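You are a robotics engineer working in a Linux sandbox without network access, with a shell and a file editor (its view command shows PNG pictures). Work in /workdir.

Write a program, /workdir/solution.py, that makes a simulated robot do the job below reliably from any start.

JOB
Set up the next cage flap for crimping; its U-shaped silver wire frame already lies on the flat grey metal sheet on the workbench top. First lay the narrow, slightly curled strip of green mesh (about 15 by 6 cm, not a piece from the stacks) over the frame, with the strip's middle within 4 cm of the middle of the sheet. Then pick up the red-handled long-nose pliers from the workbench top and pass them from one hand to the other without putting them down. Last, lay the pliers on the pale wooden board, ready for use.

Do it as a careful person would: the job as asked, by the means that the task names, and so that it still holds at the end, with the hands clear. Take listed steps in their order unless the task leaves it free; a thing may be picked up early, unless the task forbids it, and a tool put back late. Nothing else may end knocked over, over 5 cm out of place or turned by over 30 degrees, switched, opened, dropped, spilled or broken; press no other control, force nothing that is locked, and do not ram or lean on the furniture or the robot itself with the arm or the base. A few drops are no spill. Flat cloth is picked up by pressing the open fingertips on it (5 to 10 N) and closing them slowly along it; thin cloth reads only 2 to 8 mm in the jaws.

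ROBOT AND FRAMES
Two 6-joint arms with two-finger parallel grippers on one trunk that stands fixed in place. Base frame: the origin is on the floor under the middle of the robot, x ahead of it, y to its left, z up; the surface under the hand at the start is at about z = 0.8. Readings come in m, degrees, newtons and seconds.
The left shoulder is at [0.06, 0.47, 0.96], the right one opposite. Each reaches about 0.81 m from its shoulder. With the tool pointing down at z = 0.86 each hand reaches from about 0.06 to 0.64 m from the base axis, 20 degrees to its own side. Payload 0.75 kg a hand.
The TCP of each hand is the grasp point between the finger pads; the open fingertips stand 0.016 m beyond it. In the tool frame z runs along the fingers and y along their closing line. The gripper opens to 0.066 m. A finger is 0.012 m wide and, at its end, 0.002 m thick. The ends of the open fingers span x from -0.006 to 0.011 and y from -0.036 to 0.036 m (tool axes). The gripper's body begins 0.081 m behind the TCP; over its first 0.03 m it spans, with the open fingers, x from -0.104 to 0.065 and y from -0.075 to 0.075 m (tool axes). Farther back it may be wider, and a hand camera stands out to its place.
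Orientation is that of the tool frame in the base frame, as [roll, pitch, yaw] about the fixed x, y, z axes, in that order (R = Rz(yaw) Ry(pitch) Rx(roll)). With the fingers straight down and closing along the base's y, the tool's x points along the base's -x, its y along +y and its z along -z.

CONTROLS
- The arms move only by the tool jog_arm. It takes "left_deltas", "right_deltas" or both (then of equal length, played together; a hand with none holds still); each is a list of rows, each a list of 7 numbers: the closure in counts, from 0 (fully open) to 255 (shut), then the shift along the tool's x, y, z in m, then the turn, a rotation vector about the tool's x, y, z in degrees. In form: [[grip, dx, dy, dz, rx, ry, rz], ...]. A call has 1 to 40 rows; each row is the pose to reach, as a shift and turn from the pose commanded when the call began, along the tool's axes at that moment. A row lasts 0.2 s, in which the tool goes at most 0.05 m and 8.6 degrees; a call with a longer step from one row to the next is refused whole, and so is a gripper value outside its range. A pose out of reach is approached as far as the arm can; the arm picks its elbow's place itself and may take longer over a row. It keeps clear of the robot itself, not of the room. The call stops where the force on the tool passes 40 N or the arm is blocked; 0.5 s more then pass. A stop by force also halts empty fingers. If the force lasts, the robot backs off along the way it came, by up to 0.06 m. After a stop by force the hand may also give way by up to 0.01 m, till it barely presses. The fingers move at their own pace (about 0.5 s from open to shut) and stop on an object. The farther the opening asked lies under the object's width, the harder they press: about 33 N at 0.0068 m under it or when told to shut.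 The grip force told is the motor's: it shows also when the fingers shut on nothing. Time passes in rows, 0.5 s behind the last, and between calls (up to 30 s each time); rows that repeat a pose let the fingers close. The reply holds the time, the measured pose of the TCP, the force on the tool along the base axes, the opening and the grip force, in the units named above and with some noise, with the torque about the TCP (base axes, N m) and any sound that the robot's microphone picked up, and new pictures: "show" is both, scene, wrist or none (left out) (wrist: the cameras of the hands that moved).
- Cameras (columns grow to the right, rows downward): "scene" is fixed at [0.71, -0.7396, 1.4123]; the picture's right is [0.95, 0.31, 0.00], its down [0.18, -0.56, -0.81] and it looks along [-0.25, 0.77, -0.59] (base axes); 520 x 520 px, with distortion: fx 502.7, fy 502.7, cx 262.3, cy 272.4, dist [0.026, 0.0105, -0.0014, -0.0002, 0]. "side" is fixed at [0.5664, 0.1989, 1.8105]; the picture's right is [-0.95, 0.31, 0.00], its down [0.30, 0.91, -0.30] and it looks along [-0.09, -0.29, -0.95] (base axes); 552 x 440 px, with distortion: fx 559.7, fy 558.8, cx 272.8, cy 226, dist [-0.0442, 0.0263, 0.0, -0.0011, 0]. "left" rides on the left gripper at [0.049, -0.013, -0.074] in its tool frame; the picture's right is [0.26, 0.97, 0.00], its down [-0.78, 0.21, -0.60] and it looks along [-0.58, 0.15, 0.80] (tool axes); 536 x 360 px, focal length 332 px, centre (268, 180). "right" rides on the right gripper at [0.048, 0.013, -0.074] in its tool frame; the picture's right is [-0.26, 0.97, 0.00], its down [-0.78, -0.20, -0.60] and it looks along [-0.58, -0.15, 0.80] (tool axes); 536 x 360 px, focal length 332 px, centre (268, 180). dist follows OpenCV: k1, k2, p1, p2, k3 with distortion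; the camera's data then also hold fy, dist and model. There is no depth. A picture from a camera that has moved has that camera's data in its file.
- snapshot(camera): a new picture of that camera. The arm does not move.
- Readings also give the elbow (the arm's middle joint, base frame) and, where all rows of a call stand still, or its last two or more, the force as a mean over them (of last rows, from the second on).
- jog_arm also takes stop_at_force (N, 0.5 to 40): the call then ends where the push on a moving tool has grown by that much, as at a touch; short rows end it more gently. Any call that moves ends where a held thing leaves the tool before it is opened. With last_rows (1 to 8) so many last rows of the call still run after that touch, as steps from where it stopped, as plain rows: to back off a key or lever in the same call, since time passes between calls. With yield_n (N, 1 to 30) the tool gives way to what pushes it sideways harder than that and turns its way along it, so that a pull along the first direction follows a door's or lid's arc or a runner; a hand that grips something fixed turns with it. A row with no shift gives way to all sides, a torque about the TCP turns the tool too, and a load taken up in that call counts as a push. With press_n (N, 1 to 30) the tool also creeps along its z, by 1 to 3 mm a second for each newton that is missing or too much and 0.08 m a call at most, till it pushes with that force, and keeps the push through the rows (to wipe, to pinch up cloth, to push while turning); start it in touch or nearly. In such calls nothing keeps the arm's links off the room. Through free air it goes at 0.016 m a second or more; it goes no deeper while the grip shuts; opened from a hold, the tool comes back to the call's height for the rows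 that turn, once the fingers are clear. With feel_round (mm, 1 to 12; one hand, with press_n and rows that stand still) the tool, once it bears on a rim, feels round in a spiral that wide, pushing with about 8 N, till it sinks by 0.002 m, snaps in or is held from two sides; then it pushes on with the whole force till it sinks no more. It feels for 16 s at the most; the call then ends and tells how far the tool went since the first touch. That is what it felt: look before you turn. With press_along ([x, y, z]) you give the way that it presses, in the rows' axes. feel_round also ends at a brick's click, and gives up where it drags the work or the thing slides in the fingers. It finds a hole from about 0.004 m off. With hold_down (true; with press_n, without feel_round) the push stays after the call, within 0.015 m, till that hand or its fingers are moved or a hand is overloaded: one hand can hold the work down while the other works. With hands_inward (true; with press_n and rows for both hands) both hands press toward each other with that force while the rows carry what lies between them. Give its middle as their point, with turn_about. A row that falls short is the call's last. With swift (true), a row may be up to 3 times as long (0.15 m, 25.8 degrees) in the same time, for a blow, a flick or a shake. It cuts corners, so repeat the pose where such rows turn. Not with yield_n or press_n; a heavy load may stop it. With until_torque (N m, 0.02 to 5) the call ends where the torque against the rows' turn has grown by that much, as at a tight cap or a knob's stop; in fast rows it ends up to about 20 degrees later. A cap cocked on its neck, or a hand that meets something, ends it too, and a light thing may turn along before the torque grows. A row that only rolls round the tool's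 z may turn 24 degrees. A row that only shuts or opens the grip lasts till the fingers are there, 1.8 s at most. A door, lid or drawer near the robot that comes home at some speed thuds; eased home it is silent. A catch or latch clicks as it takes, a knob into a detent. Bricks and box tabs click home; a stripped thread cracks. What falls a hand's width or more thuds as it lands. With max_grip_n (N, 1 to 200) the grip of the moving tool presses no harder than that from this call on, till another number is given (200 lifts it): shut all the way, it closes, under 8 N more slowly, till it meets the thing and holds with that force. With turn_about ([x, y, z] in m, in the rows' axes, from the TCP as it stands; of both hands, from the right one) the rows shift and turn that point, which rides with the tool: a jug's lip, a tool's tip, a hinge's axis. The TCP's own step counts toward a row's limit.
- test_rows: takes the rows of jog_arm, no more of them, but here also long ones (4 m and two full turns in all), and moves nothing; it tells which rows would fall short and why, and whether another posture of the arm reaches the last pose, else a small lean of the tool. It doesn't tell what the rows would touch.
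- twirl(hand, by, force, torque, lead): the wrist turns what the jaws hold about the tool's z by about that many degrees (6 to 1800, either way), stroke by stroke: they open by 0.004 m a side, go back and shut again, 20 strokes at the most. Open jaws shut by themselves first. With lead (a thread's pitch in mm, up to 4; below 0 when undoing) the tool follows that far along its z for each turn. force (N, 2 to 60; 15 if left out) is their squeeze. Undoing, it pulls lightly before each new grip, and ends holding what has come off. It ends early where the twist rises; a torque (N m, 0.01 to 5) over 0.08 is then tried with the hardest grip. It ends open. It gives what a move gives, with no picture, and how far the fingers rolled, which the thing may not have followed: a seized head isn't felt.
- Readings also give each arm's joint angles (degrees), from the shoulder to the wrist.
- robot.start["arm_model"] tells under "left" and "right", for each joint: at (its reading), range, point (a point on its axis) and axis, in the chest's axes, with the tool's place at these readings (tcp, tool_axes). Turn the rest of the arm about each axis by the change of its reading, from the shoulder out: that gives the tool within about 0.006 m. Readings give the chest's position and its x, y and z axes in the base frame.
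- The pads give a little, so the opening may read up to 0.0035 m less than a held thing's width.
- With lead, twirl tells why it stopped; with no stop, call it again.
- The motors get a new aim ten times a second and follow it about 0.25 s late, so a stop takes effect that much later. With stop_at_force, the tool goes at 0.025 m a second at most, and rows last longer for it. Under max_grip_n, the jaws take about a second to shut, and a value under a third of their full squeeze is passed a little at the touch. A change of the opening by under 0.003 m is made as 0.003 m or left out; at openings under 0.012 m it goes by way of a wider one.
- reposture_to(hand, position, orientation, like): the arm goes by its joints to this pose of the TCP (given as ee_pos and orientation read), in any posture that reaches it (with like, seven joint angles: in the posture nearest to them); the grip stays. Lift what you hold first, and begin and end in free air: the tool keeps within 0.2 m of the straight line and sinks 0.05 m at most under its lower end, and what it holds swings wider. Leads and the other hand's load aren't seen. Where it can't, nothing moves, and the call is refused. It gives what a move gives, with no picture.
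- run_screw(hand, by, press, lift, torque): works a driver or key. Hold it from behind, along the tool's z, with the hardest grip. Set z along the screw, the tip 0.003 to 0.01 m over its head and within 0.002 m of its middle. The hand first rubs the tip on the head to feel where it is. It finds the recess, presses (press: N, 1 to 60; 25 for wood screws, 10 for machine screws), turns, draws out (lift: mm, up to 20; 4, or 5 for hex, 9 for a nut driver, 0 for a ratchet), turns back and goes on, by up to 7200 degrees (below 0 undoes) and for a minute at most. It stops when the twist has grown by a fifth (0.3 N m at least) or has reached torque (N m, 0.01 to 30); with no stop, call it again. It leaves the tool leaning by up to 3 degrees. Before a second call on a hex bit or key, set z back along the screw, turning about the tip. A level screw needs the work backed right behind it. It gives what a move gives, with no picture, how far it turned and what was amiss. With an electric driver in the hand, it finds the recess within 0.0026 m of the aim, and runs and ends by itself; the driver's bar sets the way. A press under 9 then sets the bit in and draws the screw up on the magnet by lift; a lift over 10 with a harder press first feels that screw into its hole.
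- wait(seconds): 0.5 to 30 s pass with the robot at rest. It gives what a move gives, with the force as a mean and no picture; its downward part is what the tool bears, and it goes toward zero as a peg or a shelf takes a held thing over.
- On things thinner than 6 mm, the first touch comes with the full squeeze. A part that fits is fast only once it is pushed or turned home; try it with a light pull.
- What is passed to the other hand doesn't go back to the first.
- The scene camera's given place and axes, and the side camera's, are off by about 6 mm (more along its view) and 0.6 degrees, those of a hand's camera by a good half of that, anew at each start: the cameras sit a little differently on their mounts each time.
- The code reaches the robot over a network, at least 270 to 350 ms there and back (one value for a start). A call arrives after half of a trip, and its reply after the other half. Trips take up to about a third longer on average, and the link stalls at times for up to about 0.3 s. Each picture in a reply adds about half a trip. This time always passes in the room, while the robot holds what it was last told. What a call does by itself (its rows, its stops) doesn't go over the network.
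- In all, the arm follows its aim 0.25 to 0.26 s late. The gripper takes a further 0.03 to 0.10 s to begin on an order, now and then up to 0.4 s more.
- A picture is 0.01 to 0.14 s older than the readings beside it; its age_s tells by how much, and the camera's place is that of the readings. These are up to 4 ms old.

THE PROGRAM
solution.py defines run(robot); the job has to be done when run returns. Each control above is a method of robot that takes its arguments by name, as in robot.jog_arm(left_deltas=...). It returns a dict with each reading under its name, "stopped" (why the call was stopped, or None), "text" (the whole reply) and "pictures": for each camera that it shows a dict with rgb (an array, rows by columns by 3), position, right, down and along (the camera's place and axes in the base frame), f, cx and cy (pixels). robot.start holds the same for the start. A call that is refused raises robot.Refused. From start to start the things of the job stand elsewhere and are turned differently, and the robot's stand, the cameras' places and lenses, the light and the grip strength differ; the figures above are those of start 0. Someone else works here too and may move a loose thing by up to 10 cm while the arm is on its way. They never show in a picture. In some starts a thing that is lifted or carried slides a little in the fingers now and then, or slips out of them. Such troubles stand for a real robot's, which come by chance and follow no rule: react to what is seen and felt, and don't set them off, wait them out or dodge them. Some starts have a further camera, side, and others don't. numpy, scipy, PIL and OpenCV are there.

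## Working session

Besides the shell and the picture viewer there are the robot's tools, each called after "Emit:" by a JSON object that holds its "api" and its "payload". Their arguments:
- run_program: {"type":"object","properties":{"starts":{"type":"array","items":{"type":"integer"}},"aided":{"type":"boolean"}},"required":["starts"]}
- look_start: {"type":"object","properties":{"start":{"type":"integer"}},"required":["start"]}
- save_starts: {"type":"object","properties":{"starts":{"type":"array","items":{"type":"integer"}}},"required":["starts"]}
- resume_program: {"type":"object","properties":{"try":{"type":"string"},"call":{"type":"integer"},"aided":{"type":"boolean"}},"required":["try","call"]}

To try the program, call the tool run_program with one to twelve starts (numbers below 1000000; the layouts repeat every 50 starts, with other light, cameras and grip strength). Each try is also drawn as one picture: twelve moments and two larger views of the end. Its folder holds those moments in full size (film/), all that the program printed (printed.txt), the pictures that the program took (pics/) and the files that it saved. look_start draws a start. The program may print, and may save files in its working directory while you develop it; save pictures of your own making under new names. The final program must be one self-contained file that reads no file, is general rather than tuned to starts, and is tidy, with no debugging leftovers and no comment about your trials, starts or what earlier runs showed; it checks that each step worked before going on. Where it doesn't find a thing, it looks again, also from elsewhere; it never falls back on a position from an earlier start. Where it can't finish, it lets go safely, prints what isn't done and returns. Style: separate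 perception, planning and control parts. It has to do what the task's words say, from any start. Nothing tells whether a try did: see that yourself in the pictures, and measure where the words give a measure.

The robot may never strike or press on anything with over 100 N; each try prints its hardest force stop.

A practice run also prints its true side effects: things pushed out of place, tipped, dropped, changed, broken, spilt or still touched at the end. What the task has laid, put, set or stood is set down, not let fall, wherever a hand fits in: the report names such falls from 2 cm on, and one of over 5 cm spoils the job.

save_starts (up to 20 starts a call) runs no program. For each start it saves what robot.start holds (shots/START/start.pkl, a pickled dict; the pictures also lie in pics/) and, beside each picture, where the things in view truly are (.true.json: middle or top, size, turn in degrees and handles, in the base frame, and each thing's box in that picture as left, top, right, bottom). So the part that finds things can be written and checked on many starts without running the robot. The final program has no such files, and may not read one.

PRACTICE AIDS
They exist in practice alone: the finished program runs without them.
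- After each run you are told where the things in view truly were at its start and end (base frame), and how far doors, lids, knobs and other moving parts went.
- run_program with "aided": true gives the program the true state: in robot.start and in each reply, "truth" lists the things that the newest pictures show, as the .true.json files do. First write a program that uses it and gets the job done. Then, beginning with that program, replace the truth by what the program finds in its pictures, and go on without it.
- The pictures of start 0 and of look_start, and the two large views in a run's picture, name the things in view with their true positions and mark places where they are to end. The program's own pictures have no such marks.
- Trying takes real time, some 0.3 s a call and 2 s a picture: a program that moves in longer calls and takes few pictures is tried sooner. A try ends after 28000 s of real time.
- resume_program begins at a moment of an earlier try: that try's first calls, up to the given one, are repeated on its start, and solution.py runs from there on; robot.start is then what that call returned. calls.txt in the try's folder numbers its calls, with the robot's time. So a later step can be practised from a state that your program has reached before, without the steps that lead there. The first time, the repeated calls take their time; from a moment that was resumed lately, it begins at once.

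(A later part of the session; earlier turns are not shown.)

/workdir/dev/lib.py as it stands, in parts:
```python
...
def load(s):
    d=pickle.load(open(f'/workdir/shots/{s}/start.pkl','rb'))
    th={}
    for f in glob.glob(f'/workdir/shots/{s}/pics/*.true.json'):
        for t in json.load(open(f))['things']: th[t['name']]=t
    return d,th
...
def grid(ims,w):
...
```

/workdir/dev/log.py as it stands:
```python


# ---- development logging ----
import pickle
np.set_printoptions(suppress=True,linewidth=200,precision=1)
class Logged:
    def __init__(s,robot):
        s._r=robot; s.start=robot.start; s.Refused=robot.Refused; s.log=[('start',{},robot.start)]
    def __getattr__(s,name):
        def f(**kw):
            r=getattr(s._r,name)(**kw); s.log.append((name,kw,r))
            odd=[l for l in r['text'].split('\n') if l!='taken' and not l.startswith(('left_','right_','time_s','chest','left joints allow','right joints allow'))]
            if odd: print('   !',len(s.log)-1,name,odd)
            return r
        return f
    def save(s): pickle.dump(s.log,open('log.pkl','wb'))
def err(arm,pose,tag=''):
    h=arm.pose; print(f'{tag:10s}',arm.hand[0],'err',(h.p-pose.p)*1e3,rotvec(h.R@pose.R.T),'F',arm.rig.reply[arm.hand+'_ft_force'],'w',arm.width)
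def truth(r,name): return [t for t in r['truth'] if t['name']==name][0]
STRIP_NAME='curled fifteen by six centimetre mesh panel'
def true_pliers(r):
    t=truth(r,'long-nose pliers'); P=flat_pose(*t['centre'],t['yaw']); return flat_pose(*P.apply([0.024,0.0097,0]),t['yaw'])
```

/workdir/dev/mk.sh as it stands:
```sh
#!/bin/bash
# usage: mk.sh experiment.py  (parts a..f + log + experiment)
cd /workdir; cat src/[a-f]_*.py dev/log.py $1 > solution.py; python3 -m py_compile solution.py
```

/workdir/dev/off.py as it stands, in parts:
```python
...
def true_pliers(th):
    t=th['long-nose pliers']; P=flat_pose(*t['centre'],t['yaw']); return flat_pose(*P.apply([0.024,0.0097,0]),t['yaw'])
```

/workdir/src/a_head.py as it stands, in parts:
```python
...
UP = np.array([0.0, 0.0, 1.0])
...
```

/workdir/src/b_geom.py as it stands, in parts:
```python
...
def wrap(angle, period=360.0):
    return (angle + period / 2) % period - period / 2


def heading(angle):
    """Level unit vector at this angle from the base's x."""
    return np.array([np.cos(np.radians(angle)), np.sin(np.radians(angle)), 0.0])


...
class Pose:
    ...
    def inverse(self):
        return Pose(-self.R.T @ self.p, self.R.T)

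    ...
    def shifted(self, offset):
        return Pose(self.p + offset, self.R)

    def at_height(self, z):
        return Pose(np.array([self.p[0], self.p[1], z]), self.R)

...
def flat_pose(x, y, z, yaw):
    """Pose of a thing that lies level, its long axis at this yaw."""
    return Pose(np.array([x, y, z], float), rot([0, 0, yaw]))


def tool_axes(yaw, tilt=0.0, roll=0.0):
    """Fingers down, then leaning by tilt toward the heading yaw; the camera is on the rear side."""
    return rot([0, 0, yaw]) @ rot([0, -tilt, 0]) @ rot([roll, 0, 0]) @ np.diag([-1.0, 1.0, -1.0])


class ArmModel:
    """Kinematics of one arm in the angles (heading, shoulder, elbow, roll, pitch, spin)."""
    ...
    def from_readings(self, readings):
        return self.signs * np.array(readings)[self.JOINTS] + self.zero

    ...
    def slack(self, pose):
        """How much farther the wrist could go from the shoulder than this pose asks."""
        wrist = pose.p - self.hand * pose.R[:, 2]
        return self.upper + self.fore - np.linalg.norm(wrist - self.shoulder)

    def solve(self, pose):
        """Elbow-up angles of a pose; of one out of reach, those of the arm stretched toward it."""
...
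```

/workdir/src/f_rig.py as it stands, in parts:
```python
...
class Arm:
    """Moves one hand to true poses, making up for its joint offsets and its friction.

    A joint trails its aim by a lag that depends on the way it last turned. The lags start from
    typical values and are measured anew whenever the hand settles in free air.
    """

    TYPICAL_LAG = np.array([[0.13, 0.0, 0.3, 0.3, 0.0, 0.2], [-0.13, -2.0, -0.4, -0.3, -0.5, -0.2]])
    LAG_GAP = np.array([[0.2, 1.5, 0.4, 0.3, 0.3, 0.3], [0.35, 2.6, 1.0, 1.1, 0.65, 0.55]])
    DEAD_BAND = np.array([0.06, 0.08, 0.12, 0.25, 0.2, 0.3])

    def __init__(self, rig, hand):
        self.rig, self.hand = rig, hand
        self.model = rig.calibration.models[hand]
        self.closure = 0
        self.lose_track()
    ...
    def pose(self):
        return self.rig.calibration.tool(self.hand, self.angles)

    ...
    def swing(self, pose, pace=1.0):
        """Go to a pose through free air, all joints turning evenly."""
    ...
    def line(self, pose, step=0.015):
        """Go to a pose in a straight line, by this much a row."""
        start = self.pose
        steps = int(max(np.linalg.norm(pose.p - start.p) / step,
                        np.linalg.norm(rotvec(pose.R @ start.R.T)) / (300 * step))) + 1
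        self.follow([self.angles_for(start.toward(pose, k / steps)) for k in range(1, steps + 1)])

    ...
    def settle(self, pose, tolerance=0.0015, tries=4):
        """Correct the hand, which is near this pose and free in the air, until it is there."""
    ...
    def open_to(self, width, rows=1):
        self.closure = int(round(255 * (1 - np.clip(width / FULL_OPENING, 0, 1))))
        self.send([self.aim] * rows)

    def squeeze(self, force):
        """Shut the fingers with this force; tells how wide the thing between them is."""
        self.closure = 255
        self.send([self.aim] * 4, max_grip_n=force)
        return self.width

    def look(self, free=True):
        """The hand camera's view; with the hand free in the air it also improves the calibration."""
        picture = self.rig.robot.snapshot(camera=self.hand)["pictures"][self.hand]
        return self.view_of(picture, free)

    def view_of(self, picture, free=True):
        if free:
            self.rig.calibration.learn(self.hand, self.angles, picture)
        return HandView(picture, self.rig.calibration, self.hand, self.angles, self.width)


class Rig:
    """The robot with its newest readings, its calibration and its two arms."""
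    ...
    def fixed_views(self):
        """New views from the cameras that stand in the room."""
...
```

View /workdir/start0/pics/000_scene.png

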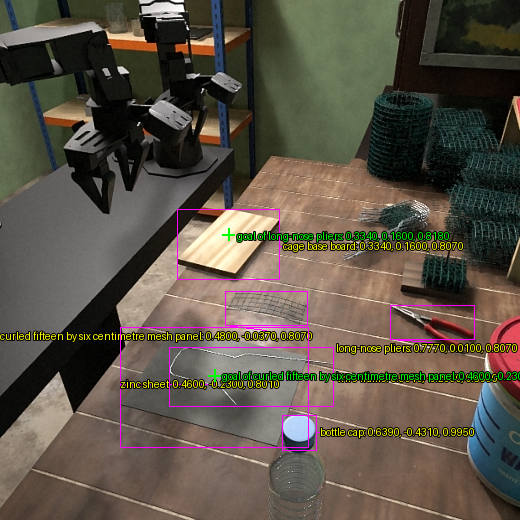

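View /workdir/start0/pics/000_side.png

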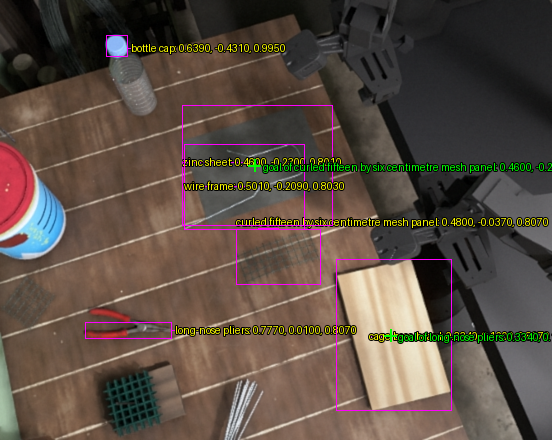

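```bash
cd /workdir; python3 -c "
import sys; sys.path.insert(0,'dev'); import lib, numpy as np
for s in range(40):
    d,th=lib.load(s)
    def f(n):
        t=th.get(n); 
        return '%6.3f %6.3f %5.0f'%(t['centre'][0],t['centre'][1],t['yaw']) if t else '   -   '
    if s==0: print(list(th)); print(th['long-nose pliers'])
    names=list(th)
    sh=[n for n in names if 'sheet' in n][0]; bd=[n for n in names if 'board' in n][0]
    print(s,'|',f(sh),'|',f(bd),'|',f('curled fifteen by six centimetre mesh panel'),'|',f('long-nose pliers'))
"
```

```text
['curled fifteen by six centimetre mesh panel', 'zinc sheet', 'long-nose pliers', 'cage base board', 'wire frame', 'bottle cap']
{'name': 'long-nose pliers', 'centre': [0.777, 0.01, 0.807], 'size': [0.152, 0.034, 0.014], 'yaw': 156.0, 'tilt': 0, 'foot_top_z': [0.799, 0.815], 'box': [132, 286, 164, 335]}
0 |  0.460 -0.230   -90 |  0.334  0.160    84 |  0.480 -0.037     1 |  0.777  0.010   156
1 |  0.410 -0.230   -90 |  0.308  0.221   -85 |  0.372 -0.031   165 |  0.676 -0.107    68
2 |  0.410 -0.180   -90 |  0.347  0.276    82 |  0.332  0.017    56 |  0.630  0.026    68
3 |  0.410 -0.230   -90 |  0.353  0.192    88 |  0.357 -0.042  -129 |  0.586  0.032   -62
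4 |  0.410 -0.230   -90 |  0.350  0.194    95 |  0.321 -0.026    64 |  0.618 -0.027  -178
5 |  0.410 -0.230   -90 |  0.288  0.152    82 |  0.353 -0.058   -39 |  0.555 -0.028    75
6 |  0.410 -0.180   -90 |  0.359  0.232   -86 |  0.374 -0.018   147 |  0.568  0.039   133
7 |  0.460 -0.180   -90 |  0.396  0.228    78 |  0.337  0.010     7 |  0.658  0.063    99
8 |  0.410 -0.180   -90 |  0.380  0.200     0 |  0.292 -0.018   171 |  0.718  0.076  -177
9 |  0.410 -0.230   -90 |  0.354  0.159    96 |  0.384 -0.058    57 |  0.673 -0.040   136
10 |  0.410 -0.230   -90 |  0.335  0.170   -74 |  0.310 -0.038   178 |  0.629  0.003     8
11 |  0.410 -0.180   -90 |  0.352  0.238    82 |  0.392  0.009   122 |  0.721  0.000   129
12 |  0.410 -0.230   -90 |  0.314  0.207  -118 |  0.331 -0.020  -134 |  0.680 -0.091  -167
13 |  0.410 -0.280   -90 |  0.380  0.100     0 |  0.308 -0.078  -164 |  0.712 -0.034  -151
14 |  0.410 -0.180   -90 |  0.320  0.222    73 |  0.402 -0.050     6 |  0.609  0.045  -108
15 |  0.410 -0.230   -90 |  0.380  0.150     0 |  0.418 -0.023     3 |  0.656 -0.044   177
16 |  0.460 -0.230   -90 |  0.430  0.150     0 |  0.382 -0.028   145 |  0.571 -0.008  -135
17 |  0.460 -0.230   -90 |  0.430  0.150     0 |  0.356 -0.019    34 |  0.738  0.008  -153
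18 |  0.460 -0.180   -90 |  0.345  0.260    96 |  0.385 -0.009    -8 |  0.588  0.042    81
19 |  0.410 -0.230   -90 |  0.380  0.150     0 |  0.348 -0.027   163 |  0.699  0.015  -151
20 |  0.410 -0.180   -90 |  0.380  0.200     0 |  0.355  0.005    96 |  0.637 -0.041     9
21 |  0.410 -0.180   -90 |  0.380  0.200     0 |  0.370  0.043    94 |  0.537 -0.015    25
22 |  0.460 -0.230   -90 |  0.353  0.202   -68 |  0.427 -0.029   106 |  0.729 -0.002  -139
23 |  0.410 -0.230   -90 |  0.318  0.159    86 |  0.260 -0.053    93 |  0.674 -0.052  -172
24 |  0.410 -0.230   -90 |  0.347  0.191   -97 |  0.324 -0.070  -144 |  0.650 -0.002   -83
25 |  0.410 -0.280   -90 |  0.380  0.100     0 |  0.356 -0.063    61 |  0.568 -0.052   163
26 |  0.410 -0.180   -90 |  0.309  0.287   -70 |  0.363  0.023   -76 |  0.523  0.049    11
27 |  0.460 -0.230   -90 |  0.430  0.150     0 |  0.432 -0.048    38 |  0.620 -0.050  -122
28 |  0.410 -0.230   -90 |  0.380  0.150     0 |  0.290 -0.032   -14 |  0.673 -0.063  -179
29 |  0.460 -0.280   -90 |  0.430  0.100     0 |  0.383 -0.052  -147 |  0.766 -0.083  -175
30 |  0.410 -0.230   -90 |  0.356  0.197    95 |  0.362 -0.005   154 |  0.672 -0.121  -177
31 |  0.410 -0.230   -90 |  0.380  0.150     0 |  0.287 -0.017  -114 |  0.579  0.016   -92
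32 |  0.410 -0.230   -90 |  0.297  0.197   -91 |  0.388 -0.043   102 |  0.605  0.050   100
33 |  0.410 -0.230   -90 |  0.339  0.217   103 |  0.336 -0.015   130 |  0.540 -0.074   -26
34 |  0.410 -0.230   -90 |  0.329  0.163    74 |  0.336 -0.061    22 |  0.674 -0.125   134
35 |  0.410 -0.180   -90 |  0.309  0.236  -120 |  0.493  0.045    88 |  0.651  0.071   172
36 |  0.460 -0.230   -90 |  0.430  0.150     0 |  0.418 -0.058   -94 |  0.716 -0.015  -111
37 |  0.410 -0.280   -90 |  0.361  0.092   -89 |  0.331 -0.122   -28 |  0.634 -0.075   -91
38 |  0.410 -0.180   -90 |  0.380  0.200     0 |  0.312 -0.006   107 |  0.673 -0.089   103
39 |  0.410 -0.230   -90 |  0.329  0.274    70 |  0.493 -0.065   -35 |  0.673  0.001   -38
```

```bash
cd /workdir; python3 - <<'E'
import re
s=open('src/f_rig.py').read()
s=s.replace("[[0.13, 0.0, 0.3, 0.3, 0.0, 0.2], [-0.13, -2.0, -0.4, -0.3, -0.5, -0.2]]","[[0.1, -0.3, 0.0, 0.15, 0.15, 0.15], [-0.15, -2.5, -0.7, -0.2, -0.25, -0.25]]")
open('src/f_rig.py','w').write(s)
E
cat >> dev/log.py <<'E'
def survey(rig,robot):
    L,R=rig.arms['left'],rig.arms['right']
    for a in(L,R): a.view_of(robot.start['pictures'][a.hand])
    def go(a,x,y,z,yaw,tilt=0):
        P=Pose(np.array([x,y,z]),tool_axes(yaw,tilt)); a.swing(P); 
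        return a.look()
    go(R,0.27,-0.25,1.08,0,-10)
    go(L,0.30,0.30,1.05,-90,-5); go(L,0.40,0.10,1.0,60); go(L,0.52,0.15,0.98,-40,25); go(L,0.22,0.18,1.08,0,-10);go(L,0.22,0.40,1.08,0,0)
    rig.fixed_views()
    go(R,0.24,-0.03,1.0,0,-10); go(R,0.37,-0.15,1.0,90,-10); go(R,0.38,-0.1,1.0,-70); go(R,0.54,-0.14,0.98,35,25)
E
cat > dev/e5.py <<'E'
def run(robot):
    robot=Logged(robot); rig=Rig(robot)
    try:
        L,R=rig.arms['left'],rig.arms['right']
        survey(rig,robot)
        t=truth(robot.start,STRIP_NAME); yaw=45+wrap(t['yaw']-45,180);c=np.array(t['centre'])
        sheet=np.array(truth(robot.start,'zinc sheet')['centre'])
        tilt=0
        while R.model.slack(Pose(np.r_[c[:2],0.86],tool_axes(yaw,tilt)))<0.02: tilt+=5
        print('yaw',yaw,'tilt',tilt)
        for z,back in((0.95,0.06),(0.88,0.03),(0.84,0)):
            P=Pose(np.r_[c[:2],z]-back*heading(yaw),tool_axes(yaw,tilt))
            R.swing(P); R.settle(P); err(R,P,'settled'); R.look()
        G=P.at_height(0.820)
        R.line(G,0.005); err(R,G,'down'); R.look(False)
        print('w',R.squeeze(6),rig.reply['right_finger_force']); R.look(False)
        U=G.at_height(0.87); R.line(U,0.01); err(R,U,'up'); R.look(False); rig.fixed_views()
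        T=Pose(np.r_[sheet[:2],0.86],tool_axes(20,0)); R.swing(T); R.settle(T); err(R,T,'over'); R.look(False)
        D=T.at_height(0.825); R.line(D,0.005); err(R,D,'down'); R.look(False)
        R.open_to(0.066,2); R.look(False); R.line(T.at_height(0.92),0.01); R.look(); rig.fixed_views()
    finally:
        robot.save()
E
dev/mk.sh dev/e5.py
```

```text
(no output)
```

Emit:
{"api": "run_program", "payload": {"starts": [8,13], "aided": true}}

```text
start 8: the program ran to its end; ended at 99 s after 55 calls; force stops 0; side effects: none; picture: runs/008_start8/film.png
truly, at the start (base frame, m): curled fifteen by six centimetre mesh panel middle [0.292, -0.018, 0.807], turned 171.0 degrees; zinc sheet middle [0.41, -0.18, 0.801], turned -90.0 degrees; long-nose pliers middle [0.718, 0.076, 0.807], turned -177.0 degrees; cage base board middle [0.38, 0.2, 0.807], turned 0.0 degrees; wire frame middle [0.451, -0.159, 0.803], turned -90.0 degrees; bottle cap middle [0.589, -0.381, 0.995], turned -70.0 degrees; water bottle middle [0.589, -0.381, 0.899], turned -70.0 degrees; finished mesh flap middle [0.598, 0.344, 0.822], turned 138.0 degrees; finished mesh flap middle [0.597, 0.352, 0.829], turned 138.0 degrees; finished mesh flap middle [0.601, 0.346, 0.825], turned 137.0 degrees; finished mesh flap middle [0.602, 0.354, 0.836], turned 139.0 degrees; finished mesh flap middle [0.597, 0.356, 0.832], turned 134.0 degrees; finished mesh flap middle [0.594, 0.343, 0.812], turned 136.0 degrees; finished mesh flap middle [0.59, 0.349, 0.815], turned 135.0 degrees; finished mesh flap middle [0.592, 0.345, 0.808], turned 137.0 degrees; finished mesh flap middle [0.591, 0.361, 0.819], turned 131.0 degrees
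truly, at the end (base frame, m): curled fifteen by six centimetre mesh panel middle [0.401, -0.162, 0.81], turned -162.0 degrees; zinc sheet middle [0.41, -0.18, 0.801], turned -90.0 degrees; long-nose pliers middle [0.718, 0.076, 0.807], turned -177.0 degrees; cage base board middle [0.38, 0.2, 0.807], turned 0.0 degrees; wire frame middle [0.451, -0.159, 0.803], turned -90.0 degrees; water bottle middle [0.589, -0.381, 0.899], turned -70.0 degrees; bottle cap middle [0.589, -0.381, 0.995], turned -70.0 degrees; long-nose pliers handle middle [0.74, 0.054, 0.807], turned to 0.0 degrees (shut 0.0, open 30.0); paint pail middle [0.857, -0.197, 0.895], turned -78.0 degrees
truly, parts that move: row of wire ends turns from 0 (shut) to 100 (open) degrees: -0 at the start, -0 to -0 on the way, -0 at the end; row of wire tips turns from 0 (shut) to 120 (open) degrees: -0 at the start, -0 to -0 on the way, -0 at the end; long-nose pliers handle turns from 0 (shut) to 30 (open) degrees: 0 at the start, 0 to 0 on the way, 0 at the end
yaw -9.0 tilt 0
settled    r err [1.2 0.5 0.9] [ 0.1 -0.1 -0.3] F [-5.5, -17.0, -3.2] w 0.0661
settled    r err [-0.   0.4 -0.5] [ 0.1  0.3 -0.2] F [1.0, 1.3, 5.1] w 0.0661
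settled    r err [-0.2 -0.5  0. ] [ 0.1 -0.   0. ] F [-6.2, -11.8, 3.6] w 0.0661
down       r err [1.7 3.8 7.8] [ 0.9 -0.3  0.3] F [0.3, 4.4, 10.5] w 0.0661
w 0.002 7.8
up         r err [ 0.8  1.1 -1.4] [-0.3 -0.2  0.3] F [0.6, -0.8, -7.8] w 0.002
over       r err [ 0.7  0.8 -0.6] [-0.1  0.  -0.2] F [11.7, 9.8, -4.1] w 0.0018
down       r err [-0.7  0.7 -0.4] [-0.4  0.3 -0.2] F [2.3, 1.8, 5.1] w 0.0018

start 13: the program ran to its end; ended at 87 s after 55 calls; force stops 0; side effects: none; picture: runs/008_start13/film.png
truly, at the start (base frame, m): curled fifteen by six centimetre mesh panel middle [0.308, -0.078, 0.807], turned -164.0 degrees; zinc sheet middle [0.41, -0.28, 0.801], turned -90.0 degrees; long-nose pliers middle [0.712, -0.034, 0.807], turned -151.0 degrees; cage base board middle [0.38, 0.1, 0.807], turned 0.0 degrees; wire frame middle [0.451, -0.259, 0.803], turned -90.0 degrees; bottle cap middle [0.589, -0.481, 0.995], turned -70.0 degrees; water bottle middle [0.589, -0.481, 0.899], turned -70.0 degrees; mesh square middle [0.741, 0.083, 0.848], turned -90.0 degrees; mesh square middle [0.742, 0.083, 0.846], turned -90.0 degrees; mesh square middle [0.742, 0.083, 0.844], turned -90.0 degrees; spike stand middle [0.726, 0.083, 0.867], turned -90.0 degrees; mesh square middle [0.742, 0.083, 0.842], turned -90.0 degrees; finished mesh flap middle [0.598, 0.244, 0.822], turned 138.0 degrees; mesh square middle [0.743, 0.083, 0.84], turned -90.0 degrees; mesh square middle [0.742, 0.083, 0.838], turned -91.0 degrees; finished mesh flap middle [0.601, 0.246, 0.825], turned 137.0 degrees
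truly, at the end (base frame, m): curled fifteen by six centimetre mesh panel middle [0.41, -0.282, 0.81], turned -159.0 degrees; zinc sheet middle [0.41, -0.28, 0.801], turned -90.0 degrees; long-nose pliers middle [0.712, -0.034, 0.807], turned -151.0 degrees; cage base board middle [0.38, 0.1, 0.807], turned 0.0 degrees; wire frame middle [0.451, -0.259, 0.803], turned -90.0 degrees; water bottle middle [0.589, -0.481, 0.899], turned -70.0 degrees; bottle cap middle [0.589, -0.481, 0.995], turned -70.0 degrees; long-nose pliers handle middle [0.741, -0.045, 0.807], turned to 0.0 degrees (shut 0.0, open 30.0); paint pail middle [0.857, -0.297, 0.895], turned -78.0 degrees; pail lid middle [0.857, -0.297, 0.988], turned -78.0 degrees
truly, parts that move: row of wire tips turns from 0 (shut) to 120 (open) degrees: -0 at the start, -0 to -0 on the way, -0 at the end; long-nose pliers handle turns from 0 (shut) to 30 (open) degrees: 0 at the start, 0 to 0 on the way, 0 at the end
yaw 16.0 tilt 0
settled    r err [-0.3  0.7  0.7] [ 0.3 -0.4 -0.1] F [6.3, 12.0, -2.4] w 0.066
settled    r err [ 0.7 -0.5 -0.5] [-0.1 -0.1  0.4] F [-1.2, -1.0, 3.5] w 0.066
settled    r err [ 0.8  1.3 -0.1] [ 0.  -0.2  0.2] F [4.0, 8.3, -5.9] w 0.066
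down       r err [ 0.5 -0.6  0.2] [-0.1 -0.1  0.3] F [1.2, 1.6, 5.3] w 0.066
w 0.0586 7.8
up         r err [ 0.5 -2.2  0.1] [-0.6  0.2  0.5] F [0.0, 0.0, -7.9] w 0.0586
over       r err [-0.  -0.3  0.9] [-0.2  0.1  0.3] F [-11.0, -7.5, 0.1] w 0.0586
down       r err [-0.2 -0.4 -0.3] [-0.1  0.   0.2] F [2.6, -0.4, 5.5] w 0.0586
```

```bash
cd /workdir; cat > dev/sheet.py <<'E'
import sys,pickle; sys.path.insert(0,'/workdir/dev'); import lib,cv2,numpy as np
run=sys.argv[1]; sel=eval(sys.argv[2]); w=int(sys.argv[3]) if len(sys.argv)>3 else 3
log=pickle.load(open(f'/workdir/runs/{run}/log.pkl','rb'))
P=[(i,c,p['rgb']) for i,(n,kw,r) in enumerate(log) for c,p in r['pictures'].items()]
if len(sys.argv)>4: P=[p for p in P if p[1] in sys.argv[4]]
print(len(P),[(i,c[:2]) for i,c,_ in P])
ims=[]
for k in (sel if not isinstance(sel,slice) else range(len(P))[sel]):
    i,c,im=P[k]; im=im.copy(); cv2.putText(im,f'{i} {c}',(5,18),0,0.6,(255,255,0),2); ims.append(im)
lib.save('/workdir/m1.png',lib.grid(ims,w))
E
python3 dev/sheet.py 008_start8 'slice(-9,None)' 3 right
```

```text
16 [(0, 'ri'), (3, 'ri'), (18, 'ri'), (20, 'ri'), (22, 'ri'), (24, 'ri'), (30, 'ri'), (33, 'ri'), (35, 'ri'), (37, 'ri'), (39, 'ri'), (41, 'ri'), (47, 'ri'), (49, 'ri'), (51, 'ri'), (53, 'ri')]
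```

View /workdir/m1.png

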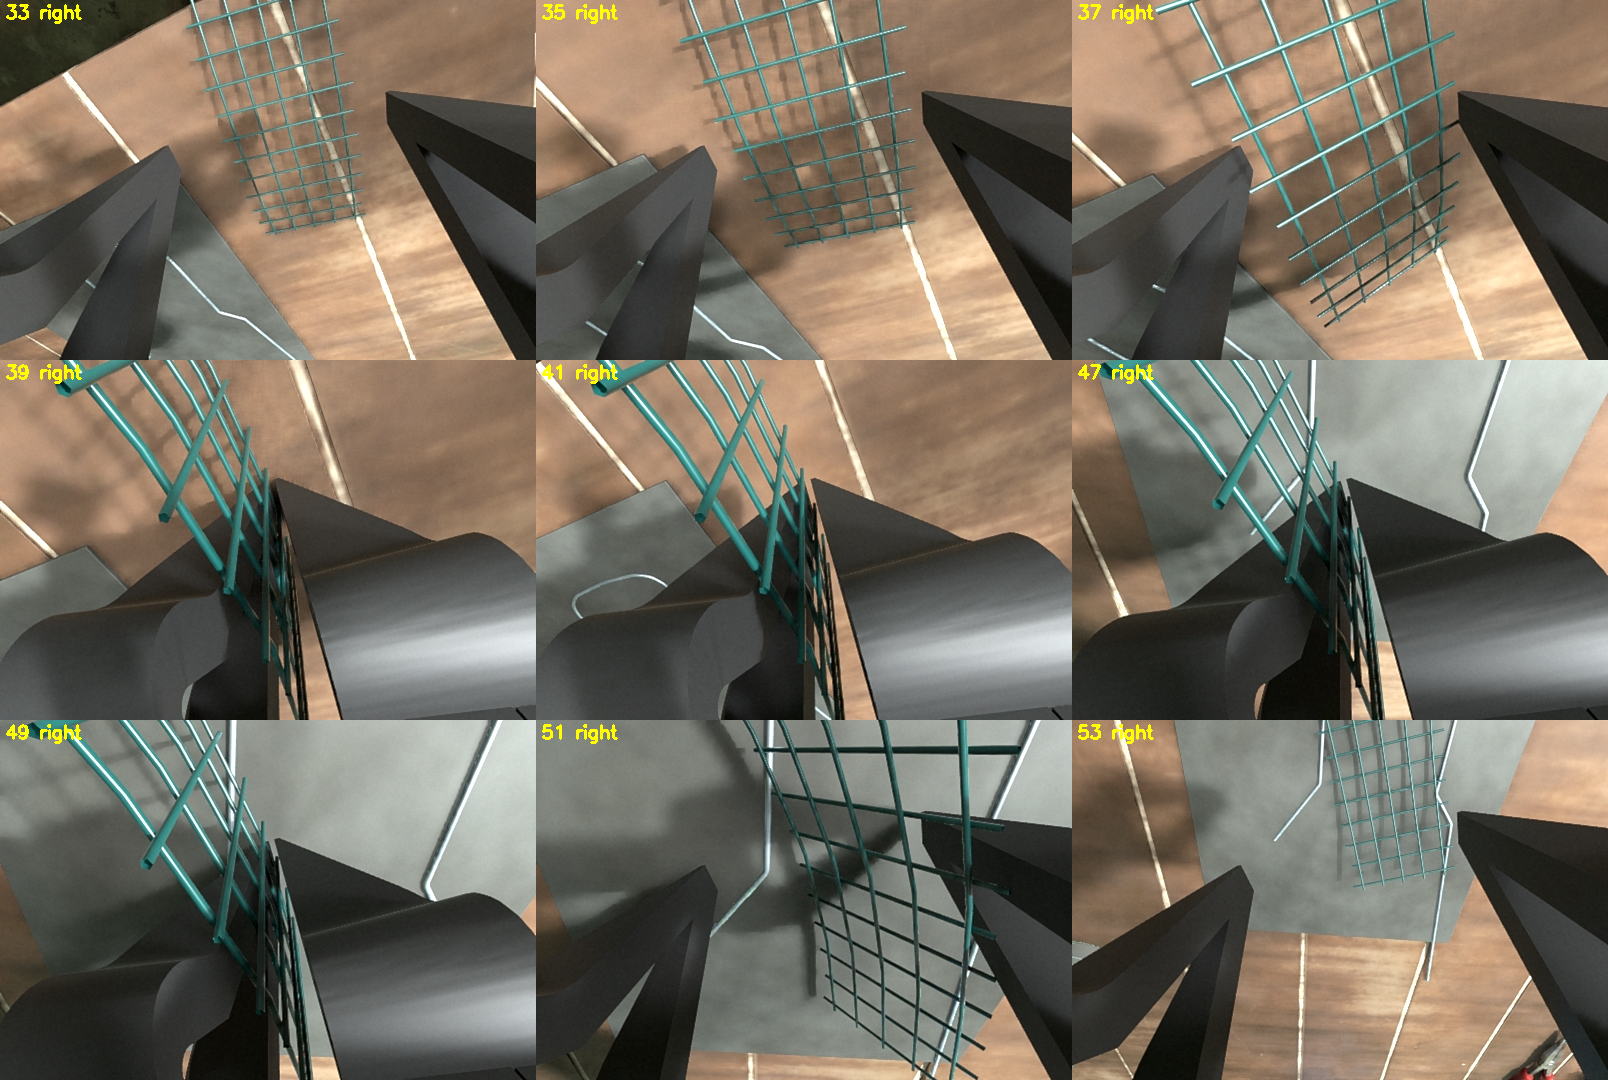

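```bash
cd /workdir; cat > dev/e6.py <<'E'
def site(P,u,toward_nose,tilt,depth=0.006):
    """tool pose in pliers frame P"""
    Rt=tool_axes(0 if toward_nose else 180,tilt)
    corner=Rt@np.array([0.010,0,0.016])
    pad=Rt@np.array([0.005,0,0.011])
    return P@Pose(np.array([u-pad[0],0,-depth-corner[2]]),Rt)
def tp(rig,tag):
    r=rig.robot.snapshot(camera='side'); t=[t for t in r.get('truth',[]) if t['name'].startswith('long-nose')]
    print(tag,[(k['centre'],k['yaw'],k.get('tilt')) for k in t],rig.reply['left_width'],rig.reply['right_width'],rig.reply['left_finger_force'],rig.reply['right_finger_force'])
def run(robot):
    robot=Logged(robot); rig=Rig(robot)
    try:
        L,R=rig.arms['left'],rig.arms['right']
        survey(rig,robot)
        P=true_pliers(robot.start)
        nose_out=abs(P.yaw)<90
        h=P.yaw if nose_out else wrap(P.yaw+180)
        G,T=(R,L) if h>0 else (L,R)
        sg=1 if G is R else -1
        T.swing(Pose(np.array([0.25,0.33*sg,1.05]),tool_axes(0,0)))
        uG,uT=(-0.08,0.0) if nose_out else (0.0,-0.08)
        g=site(P,uG,nose_out,45); hold=P.inverse()@g
        print('slack',G.model.slack(g),G.model.solve(g))
        for dz in(0.08,0.03):
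            A=g.shifted(dz*UP); G.swing(A); G.settle(A); G.look()
        G.line(g,0.005); err(G,g,'down'); G.look(False)
        print('w',G.squeeze(200)); G.look(False); tp(rig,'gripped')
        U=g.shifted(0.04*UP); G.line(U,0.01); err(G,U,'up'); G.look(False); tp(rig,'up')
        hd=90*sg
        Q=flat_pose(0.42,0.04*sg*(1 if nose_out else -1),0.86,hd if nose_out else hd+180)
        A=Q@hold; G.line(A,0.015); G.settle(A); err(G,A,'meet'); G.look(False); tp(rig,'meet'); print(Q.p,Q.yaw)
        t=site(Q,uT,not nose_out,45,0.008); hold2=Q.inverse()@t
        for back,dz in((0.08,0.02),(0.035,0)):
            A=t.shifted(-back*t.R[:,2]+dz*UP); T.swing(A); T.settle(A); err(T,A,'near'); T.look()
        T.line(t,0.005); T.settle(t); err(T,t,'take'); T.look(False); tp(rig,'before')
        print('w',T.squeeze(200)); T.look(False); tp(rig,'both')
        G.open_to(0.066,2); tp(rig,'opened'); A=G.pose.shifted(-0.06*G.pose.R[:,2]+0.02*UP); G.line(A,0.01); G.look(False); T.look(False); tp(rig,'passed')
        G.swing(Pose(np.array([0.25,-0.36*sg,1.05]),tool_axes(0,0)))
        b=truth(robot.start,'cage base board')
        yaw=wrap(b['yaw']+(45 if T is L else -60),180)-(45 if T is L else -60)
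        B=flat_pose(*b['centre'][:2],0.822,yaw+(180 if nose_out else 0)); B=B.shifted(0.024*B.R[:,0])
        A=(B@hold2); print('slack',T.model.slack(A),T.model.solve(A))
        U=A.shifted(0.04*UP); T.line(U,0.015); T.settle(U); T.look(False); tp(rig,'over')
        T.line(A,0.005); err(T,A,'lay'); tp(rig,'laid'); T.open_to(0.066,2); T.line(A.shifted(0.06*UP),0.01); T.look(); tp(rig,'end'); rig.fixed_views()
    finally:
        robot.save()
E
dev/mk.sh dev/e6.py
```

```text
(no output)
```

Emit:
{"api": "run_program", "payload": {"starts": [21,25], "aided": true}}

```text
start 21: the program crashed; ended at 66 s after 35 calls; force stops 0; side effects: nose pliers is still touched; nose pliers handle is still touched; picture: runs/009_start21/film.png
truly, at the start (base frame, m): curled fifteen by six centimetre mesh panel middle [0.37, 0.043, 0.807], turned 94.0 degrees; zinc sheet middle [0.41, -0.18, 0.801], turned -90.0 degrees; long-nose pliers middle [0.537, -0.015, 0.807], turned 25.0 degrees; cage base board middle [0.38, 0.2, 0.807], turned 0.0 degrees; wire frame middle [0.451, -0.159, 0.803], turned -90.0 degrees; long-nose pliers handle middle [0.508, -0.002, 0.807], turned to 0.0 degrees (shut 0.0, open 30.0); finished mesh flap middle [0.596, 0.352, 0.829], turned 138.0 degrees; finished mesh flap middle [0.597, 0.344, 0.822], turned 138.0 degrees; finished mesh flap middle [0.602, 0.354, 0.836], turned 139.0 degrees; finished mesh flap middle [0.601, 0.346, 0.825], turned 137.0 degrees; finished mesh flap middle [0.597, 0.356, 0.832], turned 134.0 degrees; finished mesh flap middle [0.59, 0.35, 0.815], turned 135.0 degrees; finished mesh flap middle [0.594, 0.344, 0.812], turned 136.0 degrees; finished mesh flap middle [0.592, 0.346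, 0.808], turned 137.0 degrees; finished mesh flap middle [0.591, 0.361, 0.819], turned 131.0 degrees; finished mesh flap middle [0.591, 0.348, 0.802], turned 131.0 degrees
truly, at the end (base frame, m): curled fifteen by six centimetre mesh panel middle [0.37, 0.043, 0.807], turned 94.0 degrees; zinc sheet middle [0.41, -0.18, 0.801], turned -90.0 degrees; long-nose pliers middle [0.541, -0.016, 0.807], turned 28.0 degrees; cage base board middle [0.38, 0.2, 0.807], turned 0.0 degrees; long-nose pliers handle middle [0.511, -0.005, 0.807], turned to -0.0 degrees (shut 0.0, open 30.0); wire frame middle [0.451, -0.159, 0.803], turned -90.0 degrees; spike stand middle [0.726, 0.183, 0.867], turned -90.0 degrees; mesh square middle [0.742, 0.183, 0.825], turned -90.0 degrees; mesh square middle [0.742, 0.183, 0.821], turned -91.0 degrees; mesh square middle [0.742, 0.183, 0.826], turned -90.0 degrees; mesh square middle [0.743, 0.183, 0.819], turned -90.0 degrees; mesh square middle [0.743, 0.183, 0.828], turned -90.0 degrees; mesh square middle [0.743, 0.182, 0.836], turned -91.0 degrees; mesh square middle [0.743, 0.183, 0.83], turned -91.0 degrees; mesh square middle [0.742, 0.183, 0.838], turned -91.0 degrees; mesh square middle [0.741, 0.183, 0.848], turned -90.0 degrees
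truly, parts that move: long-nose pliers handle turns from 0 (shut) to 30 (open) degrees: 0 at the start, 0 to 0 on the way, -0 at the end; row of wire ends turns from 0 (shut) to 100 (open) degrees: -0 at the start, -0 to -0 on the way, -0 at the end
slack 0.12861898676760364 [ 52.5 -37.7  76.1 -63.2  21.5  81.7]
down       r err [ 1.  -0.6  0.5] [ 0.  -0.2 -0.2] F [-3.5, -3.1, 8.1] w 0.066
w 0.0518
Traceback (most recent call last):
  File "solution.py", line 612, in run
    print('w',G.squeeze(200)); G.look(False); tp(rig,'gripped')
                                              ~~^^^^^^^^^^^^^^^
  File "solution.py", line 594, in tp
    print(tag,[(k['centre'],k['yaw'],k.get('tilt')) for k in t],rig.reply['left_width'],rig.reply['right_width'],rig.reply['left_finger_force'],rig.reply['right_finger_force'])
                            ~^^^^^^^
KeyError: 'yaw'

start 25: the program crashed; ended at 67 s after 27 calls; force stops 1, the hardest at 40 N; side effects: none; picture: runs/009_start25/film.png
truly, at the start (base frame, m): curled fifteen by six centimetre mesh panel middle [0.356, -0.063, 0.807], turned 61.0 degrees; zinc sheet middle [0.41, -0.28, 0.801], turned -90.0 degrees; long-nose pliers middle [0.568, -0.052, 0.807], turned 163.0 degrees; cage base board middle [0.38, 0.1, 0.807], turned 0.0 degrees; bottle cap middle [0.589, -0.481, 0.995], turned -70.0 degrees; water bottle middle [0.589, -0.481, 0.899], turned -70.0 degrees; wire frame middle [0.451, -0.259, 0.803], turned -90.0 degrees; long-nose pliers handle middle [0.581, -0.081, 0.807], turned to 0.0 degrees (shut 0.0, open 30.0); pail lid middle [0.857, -0.297, 0.988], turned -78.0 degrees; paint pail middle [0.857, -0.297, 0.895], turned -78.0 degrees
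truly, at the end (base frame, m): curled fifteen by six centimetre mesh panel middle [0.356, -0.063, 0.807], turned 61.0 degrees; zinc sheet middle [0.41, -0.28, 0.801], turned -90.0 degrees; long-nose pliers middle [0.568, -0.052, 0.807], turned 163.0 degrees; cage base board middle [0.38, 0.1, 0.807], turned 0.0 degrees; long-nose pliers handle middle [0.581, -0.081, 0.807], turned to 0.0 degrees (shut 0.0, open 30.0); wire frame middle [0.451, -0.259, 0.803], turned -90.0 degrees; spike stand middle [0.726, 0.083, 0.867], turned -90.0 degrees; mesh square middle [0.741, 0.083, 0.848], turned -90.0 degrees; mesh square middle [0.742, 0.083, 0.844], turned -90.0 degrees; mesh square middle [0.742, 0.083, 0.846], turned -90.0 degrees; mesh square middle [0.742, 0.083, 0.842], turned -90.0 degrees; mesh square middle [0.742, 0.083, 0.838], turned -91.0 degrees; mesh square middle [0.743, 0.083, 0.84], turned -90.0 degrees; mesh square middle [0.743, 0.082, 0.836], turned -91.0 degrees; mesh square middle [0.742, 0.084, 0.834], turned -93.0 degrees; mesh square middle [0.743, 0.083, 0.83], turned -91.0 degrees
truly, parts that move: long-nose pliers handle turns from 0 (shut) to 30 (open) degrees: 0 at the start, 0 to 0 on the way, 0 at the end; row of wire tips turns from 0 (shut) to 120 (open) degrees: -0 at the start, -0 to -0 on the way, -0 at the end
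slack 0.014486373586147794 [-54.5 -12.5  25.1  37.2  45.4 -56.6]
   ! 27 jog_arm ['stops so far: 1, the hardest at 40 N', 'stopped in row 1 (left hand): the force on the tool passed its limit at 40 N (the readings are from after the stop); the commanded pose is now the measured one']
Traceback (most recent call last):
  File "solution.py", line 610, in run
    A=g.shifted(dz*UP); G.swing(A); G.settle(A); G.look()
                                    ~~~~~~~~^^^
  File "solution.py", line 508, in settle
    self.follow([self.angles_for(pose)])
    ~~~~~~~~~~~^^^^^^^^^^^^^^^^^^^^^^^^^
  File "solution.py", line 476, in follow
    self.send(aims)
    ~~~~~~~~~^^^^^^
  File "solution.py", line 464, in send
    raise Trouble(f"the {self.hand} hand was stopped: {reply['stopped']}")
<run_path>.Trouble: the left hand was stopped: stopped in row 1 (left hand): the force on the tool passed its limit at 40 N (the readings are from after the stop); the commanded pose is now the measured one
```

```bash
cd /workdir; python3 - <<'E'
exec(open('dev/off.py').read())
log=pickle.load(open('runs/009_start25/log.pkl','rb'));st=log[0][2];M=ArmModel(st,'left')
for i,(n,kw,r) in enumerate(log):
    if 'left_ee_pos' in r and (('left_deltas' in kw) or i==0): print(i,n,len(kw.get('left_deltas',[])),np.array(r['left_ee_pos'])*1e3,M.from_readings(r['left_joint angles']),r['left_ft_force'],r['left_ft_torque'])
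print(log[-1][1]); print(log[-1][2]['text'])
E
```

```text
0 start 0 [ 287.1   41.7 1040.8] [-62.  -51.5  43.6  -0.1  98.8 -62. ] [0.2, 0.6, -0.1] [-0.05, -0.01, -0.02]
5 jog_arm 22 [ 296.9  300.  1051.2] [-38.6 -89.6  92.6   4.3  90.1  58. ] [10.6, -9.9, 6.0] [0.18, 0.39, 0.07]
7 jog_arm 28 [397.1 100.2 995.3] [ -47.7  -48.5   47.4    0.    91.7 -100.9] [-15.0, 18.2, -8.0] [-0.02, -0.11, -0.02]
9 jog_arm 21 [518.2 151.2 964.6] [-34.  -52.9  63.7  -2.8  55.9  13.9] [19.8, -13.1, 2.5] [0.29, 0.31, -0.01]
11 jog_arm 12 [ 217.4  180.7 1081.9] [-56.8 -81.7  78.5  -7.8  97.7 -51.1] [8.7, -12.8, 5.7] [-0.34, -0.15, 0.02]
13 jog_arm 9 [ 217.   401.6 1082.1] [ -24.3 -114.3  106.1    0.7   98.2  -17.7] [9.0, -5.7, 5.5] [-0.25, -0.33, 0.03]
26 jog_arm 21 [538.9 -48.2 886. ] [-54.3 -16.4  19.4  31.8  55.  -41.3] [-17.5, 26.4, 1.5] [0.3, 0.28, 0.21]
27 jog_arm 1 [537.6 -52.2 884. ] [-54.6 -16.4  20.3  32.8  53.5 -42.6] [12.3, -17.5, 3.2] [0.26, 0.29, 0.24]
{'left_deltas': [[0, -0.019256530974835484, -0.0018885732870594363, -0.019618047887355994, 0.8664949191323579, -2.2775072592683863, -0.859972392173993]]}
time_s: 67.0
left_ee_pos: [0.5376, -0.0522, 0.884]
left_orientation: [172.3, 44.0, 152.8]
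left_ft_force: [12.3, -17.5, 3.2]
left_ft_torque: [0.26, 0.29, 0.24]
left_width: 0.066
left_finger_force: 0.1
left_joint angles: [54.6, 62.4, 0.0, 31.5, -32.8, 53.5, 42.6]
left_elbow: [0.2299, 0.2311, 1.0461]
right_ee_pos: [0.2472, -0.3206, 1.0591]
right_orientation: [175.0, 0.5, -177.1]
right_ft_force: [-4.6, -0.4, -2.6]
right_ft_torque: [0.03, -0.25, -0.07]
right_width: 0.066
right_finger_force: 0.0
right_joint angles: [35.3, -24.8, 0.0, 114.7, 4.0, 87.0, 32.2]
right_elbow: [0.0011, -0.5121, 1.2568]
left joints allow a turn about the tool's z of: [210.0, -130.0]
chest position: [0.0, -0.0, 0.96]
chest axes: [[1.0, 0.0, 0.0], [0.0, 1.0, 0.0], [0.0, 0.0, 1.0]]
stops so far: 1, the hardest at 40 N
stopped in row 1 (left hand): the force on the tool passed its limit at 40 N (the readings are from after the stop); the commanded pose is now the measured one
```

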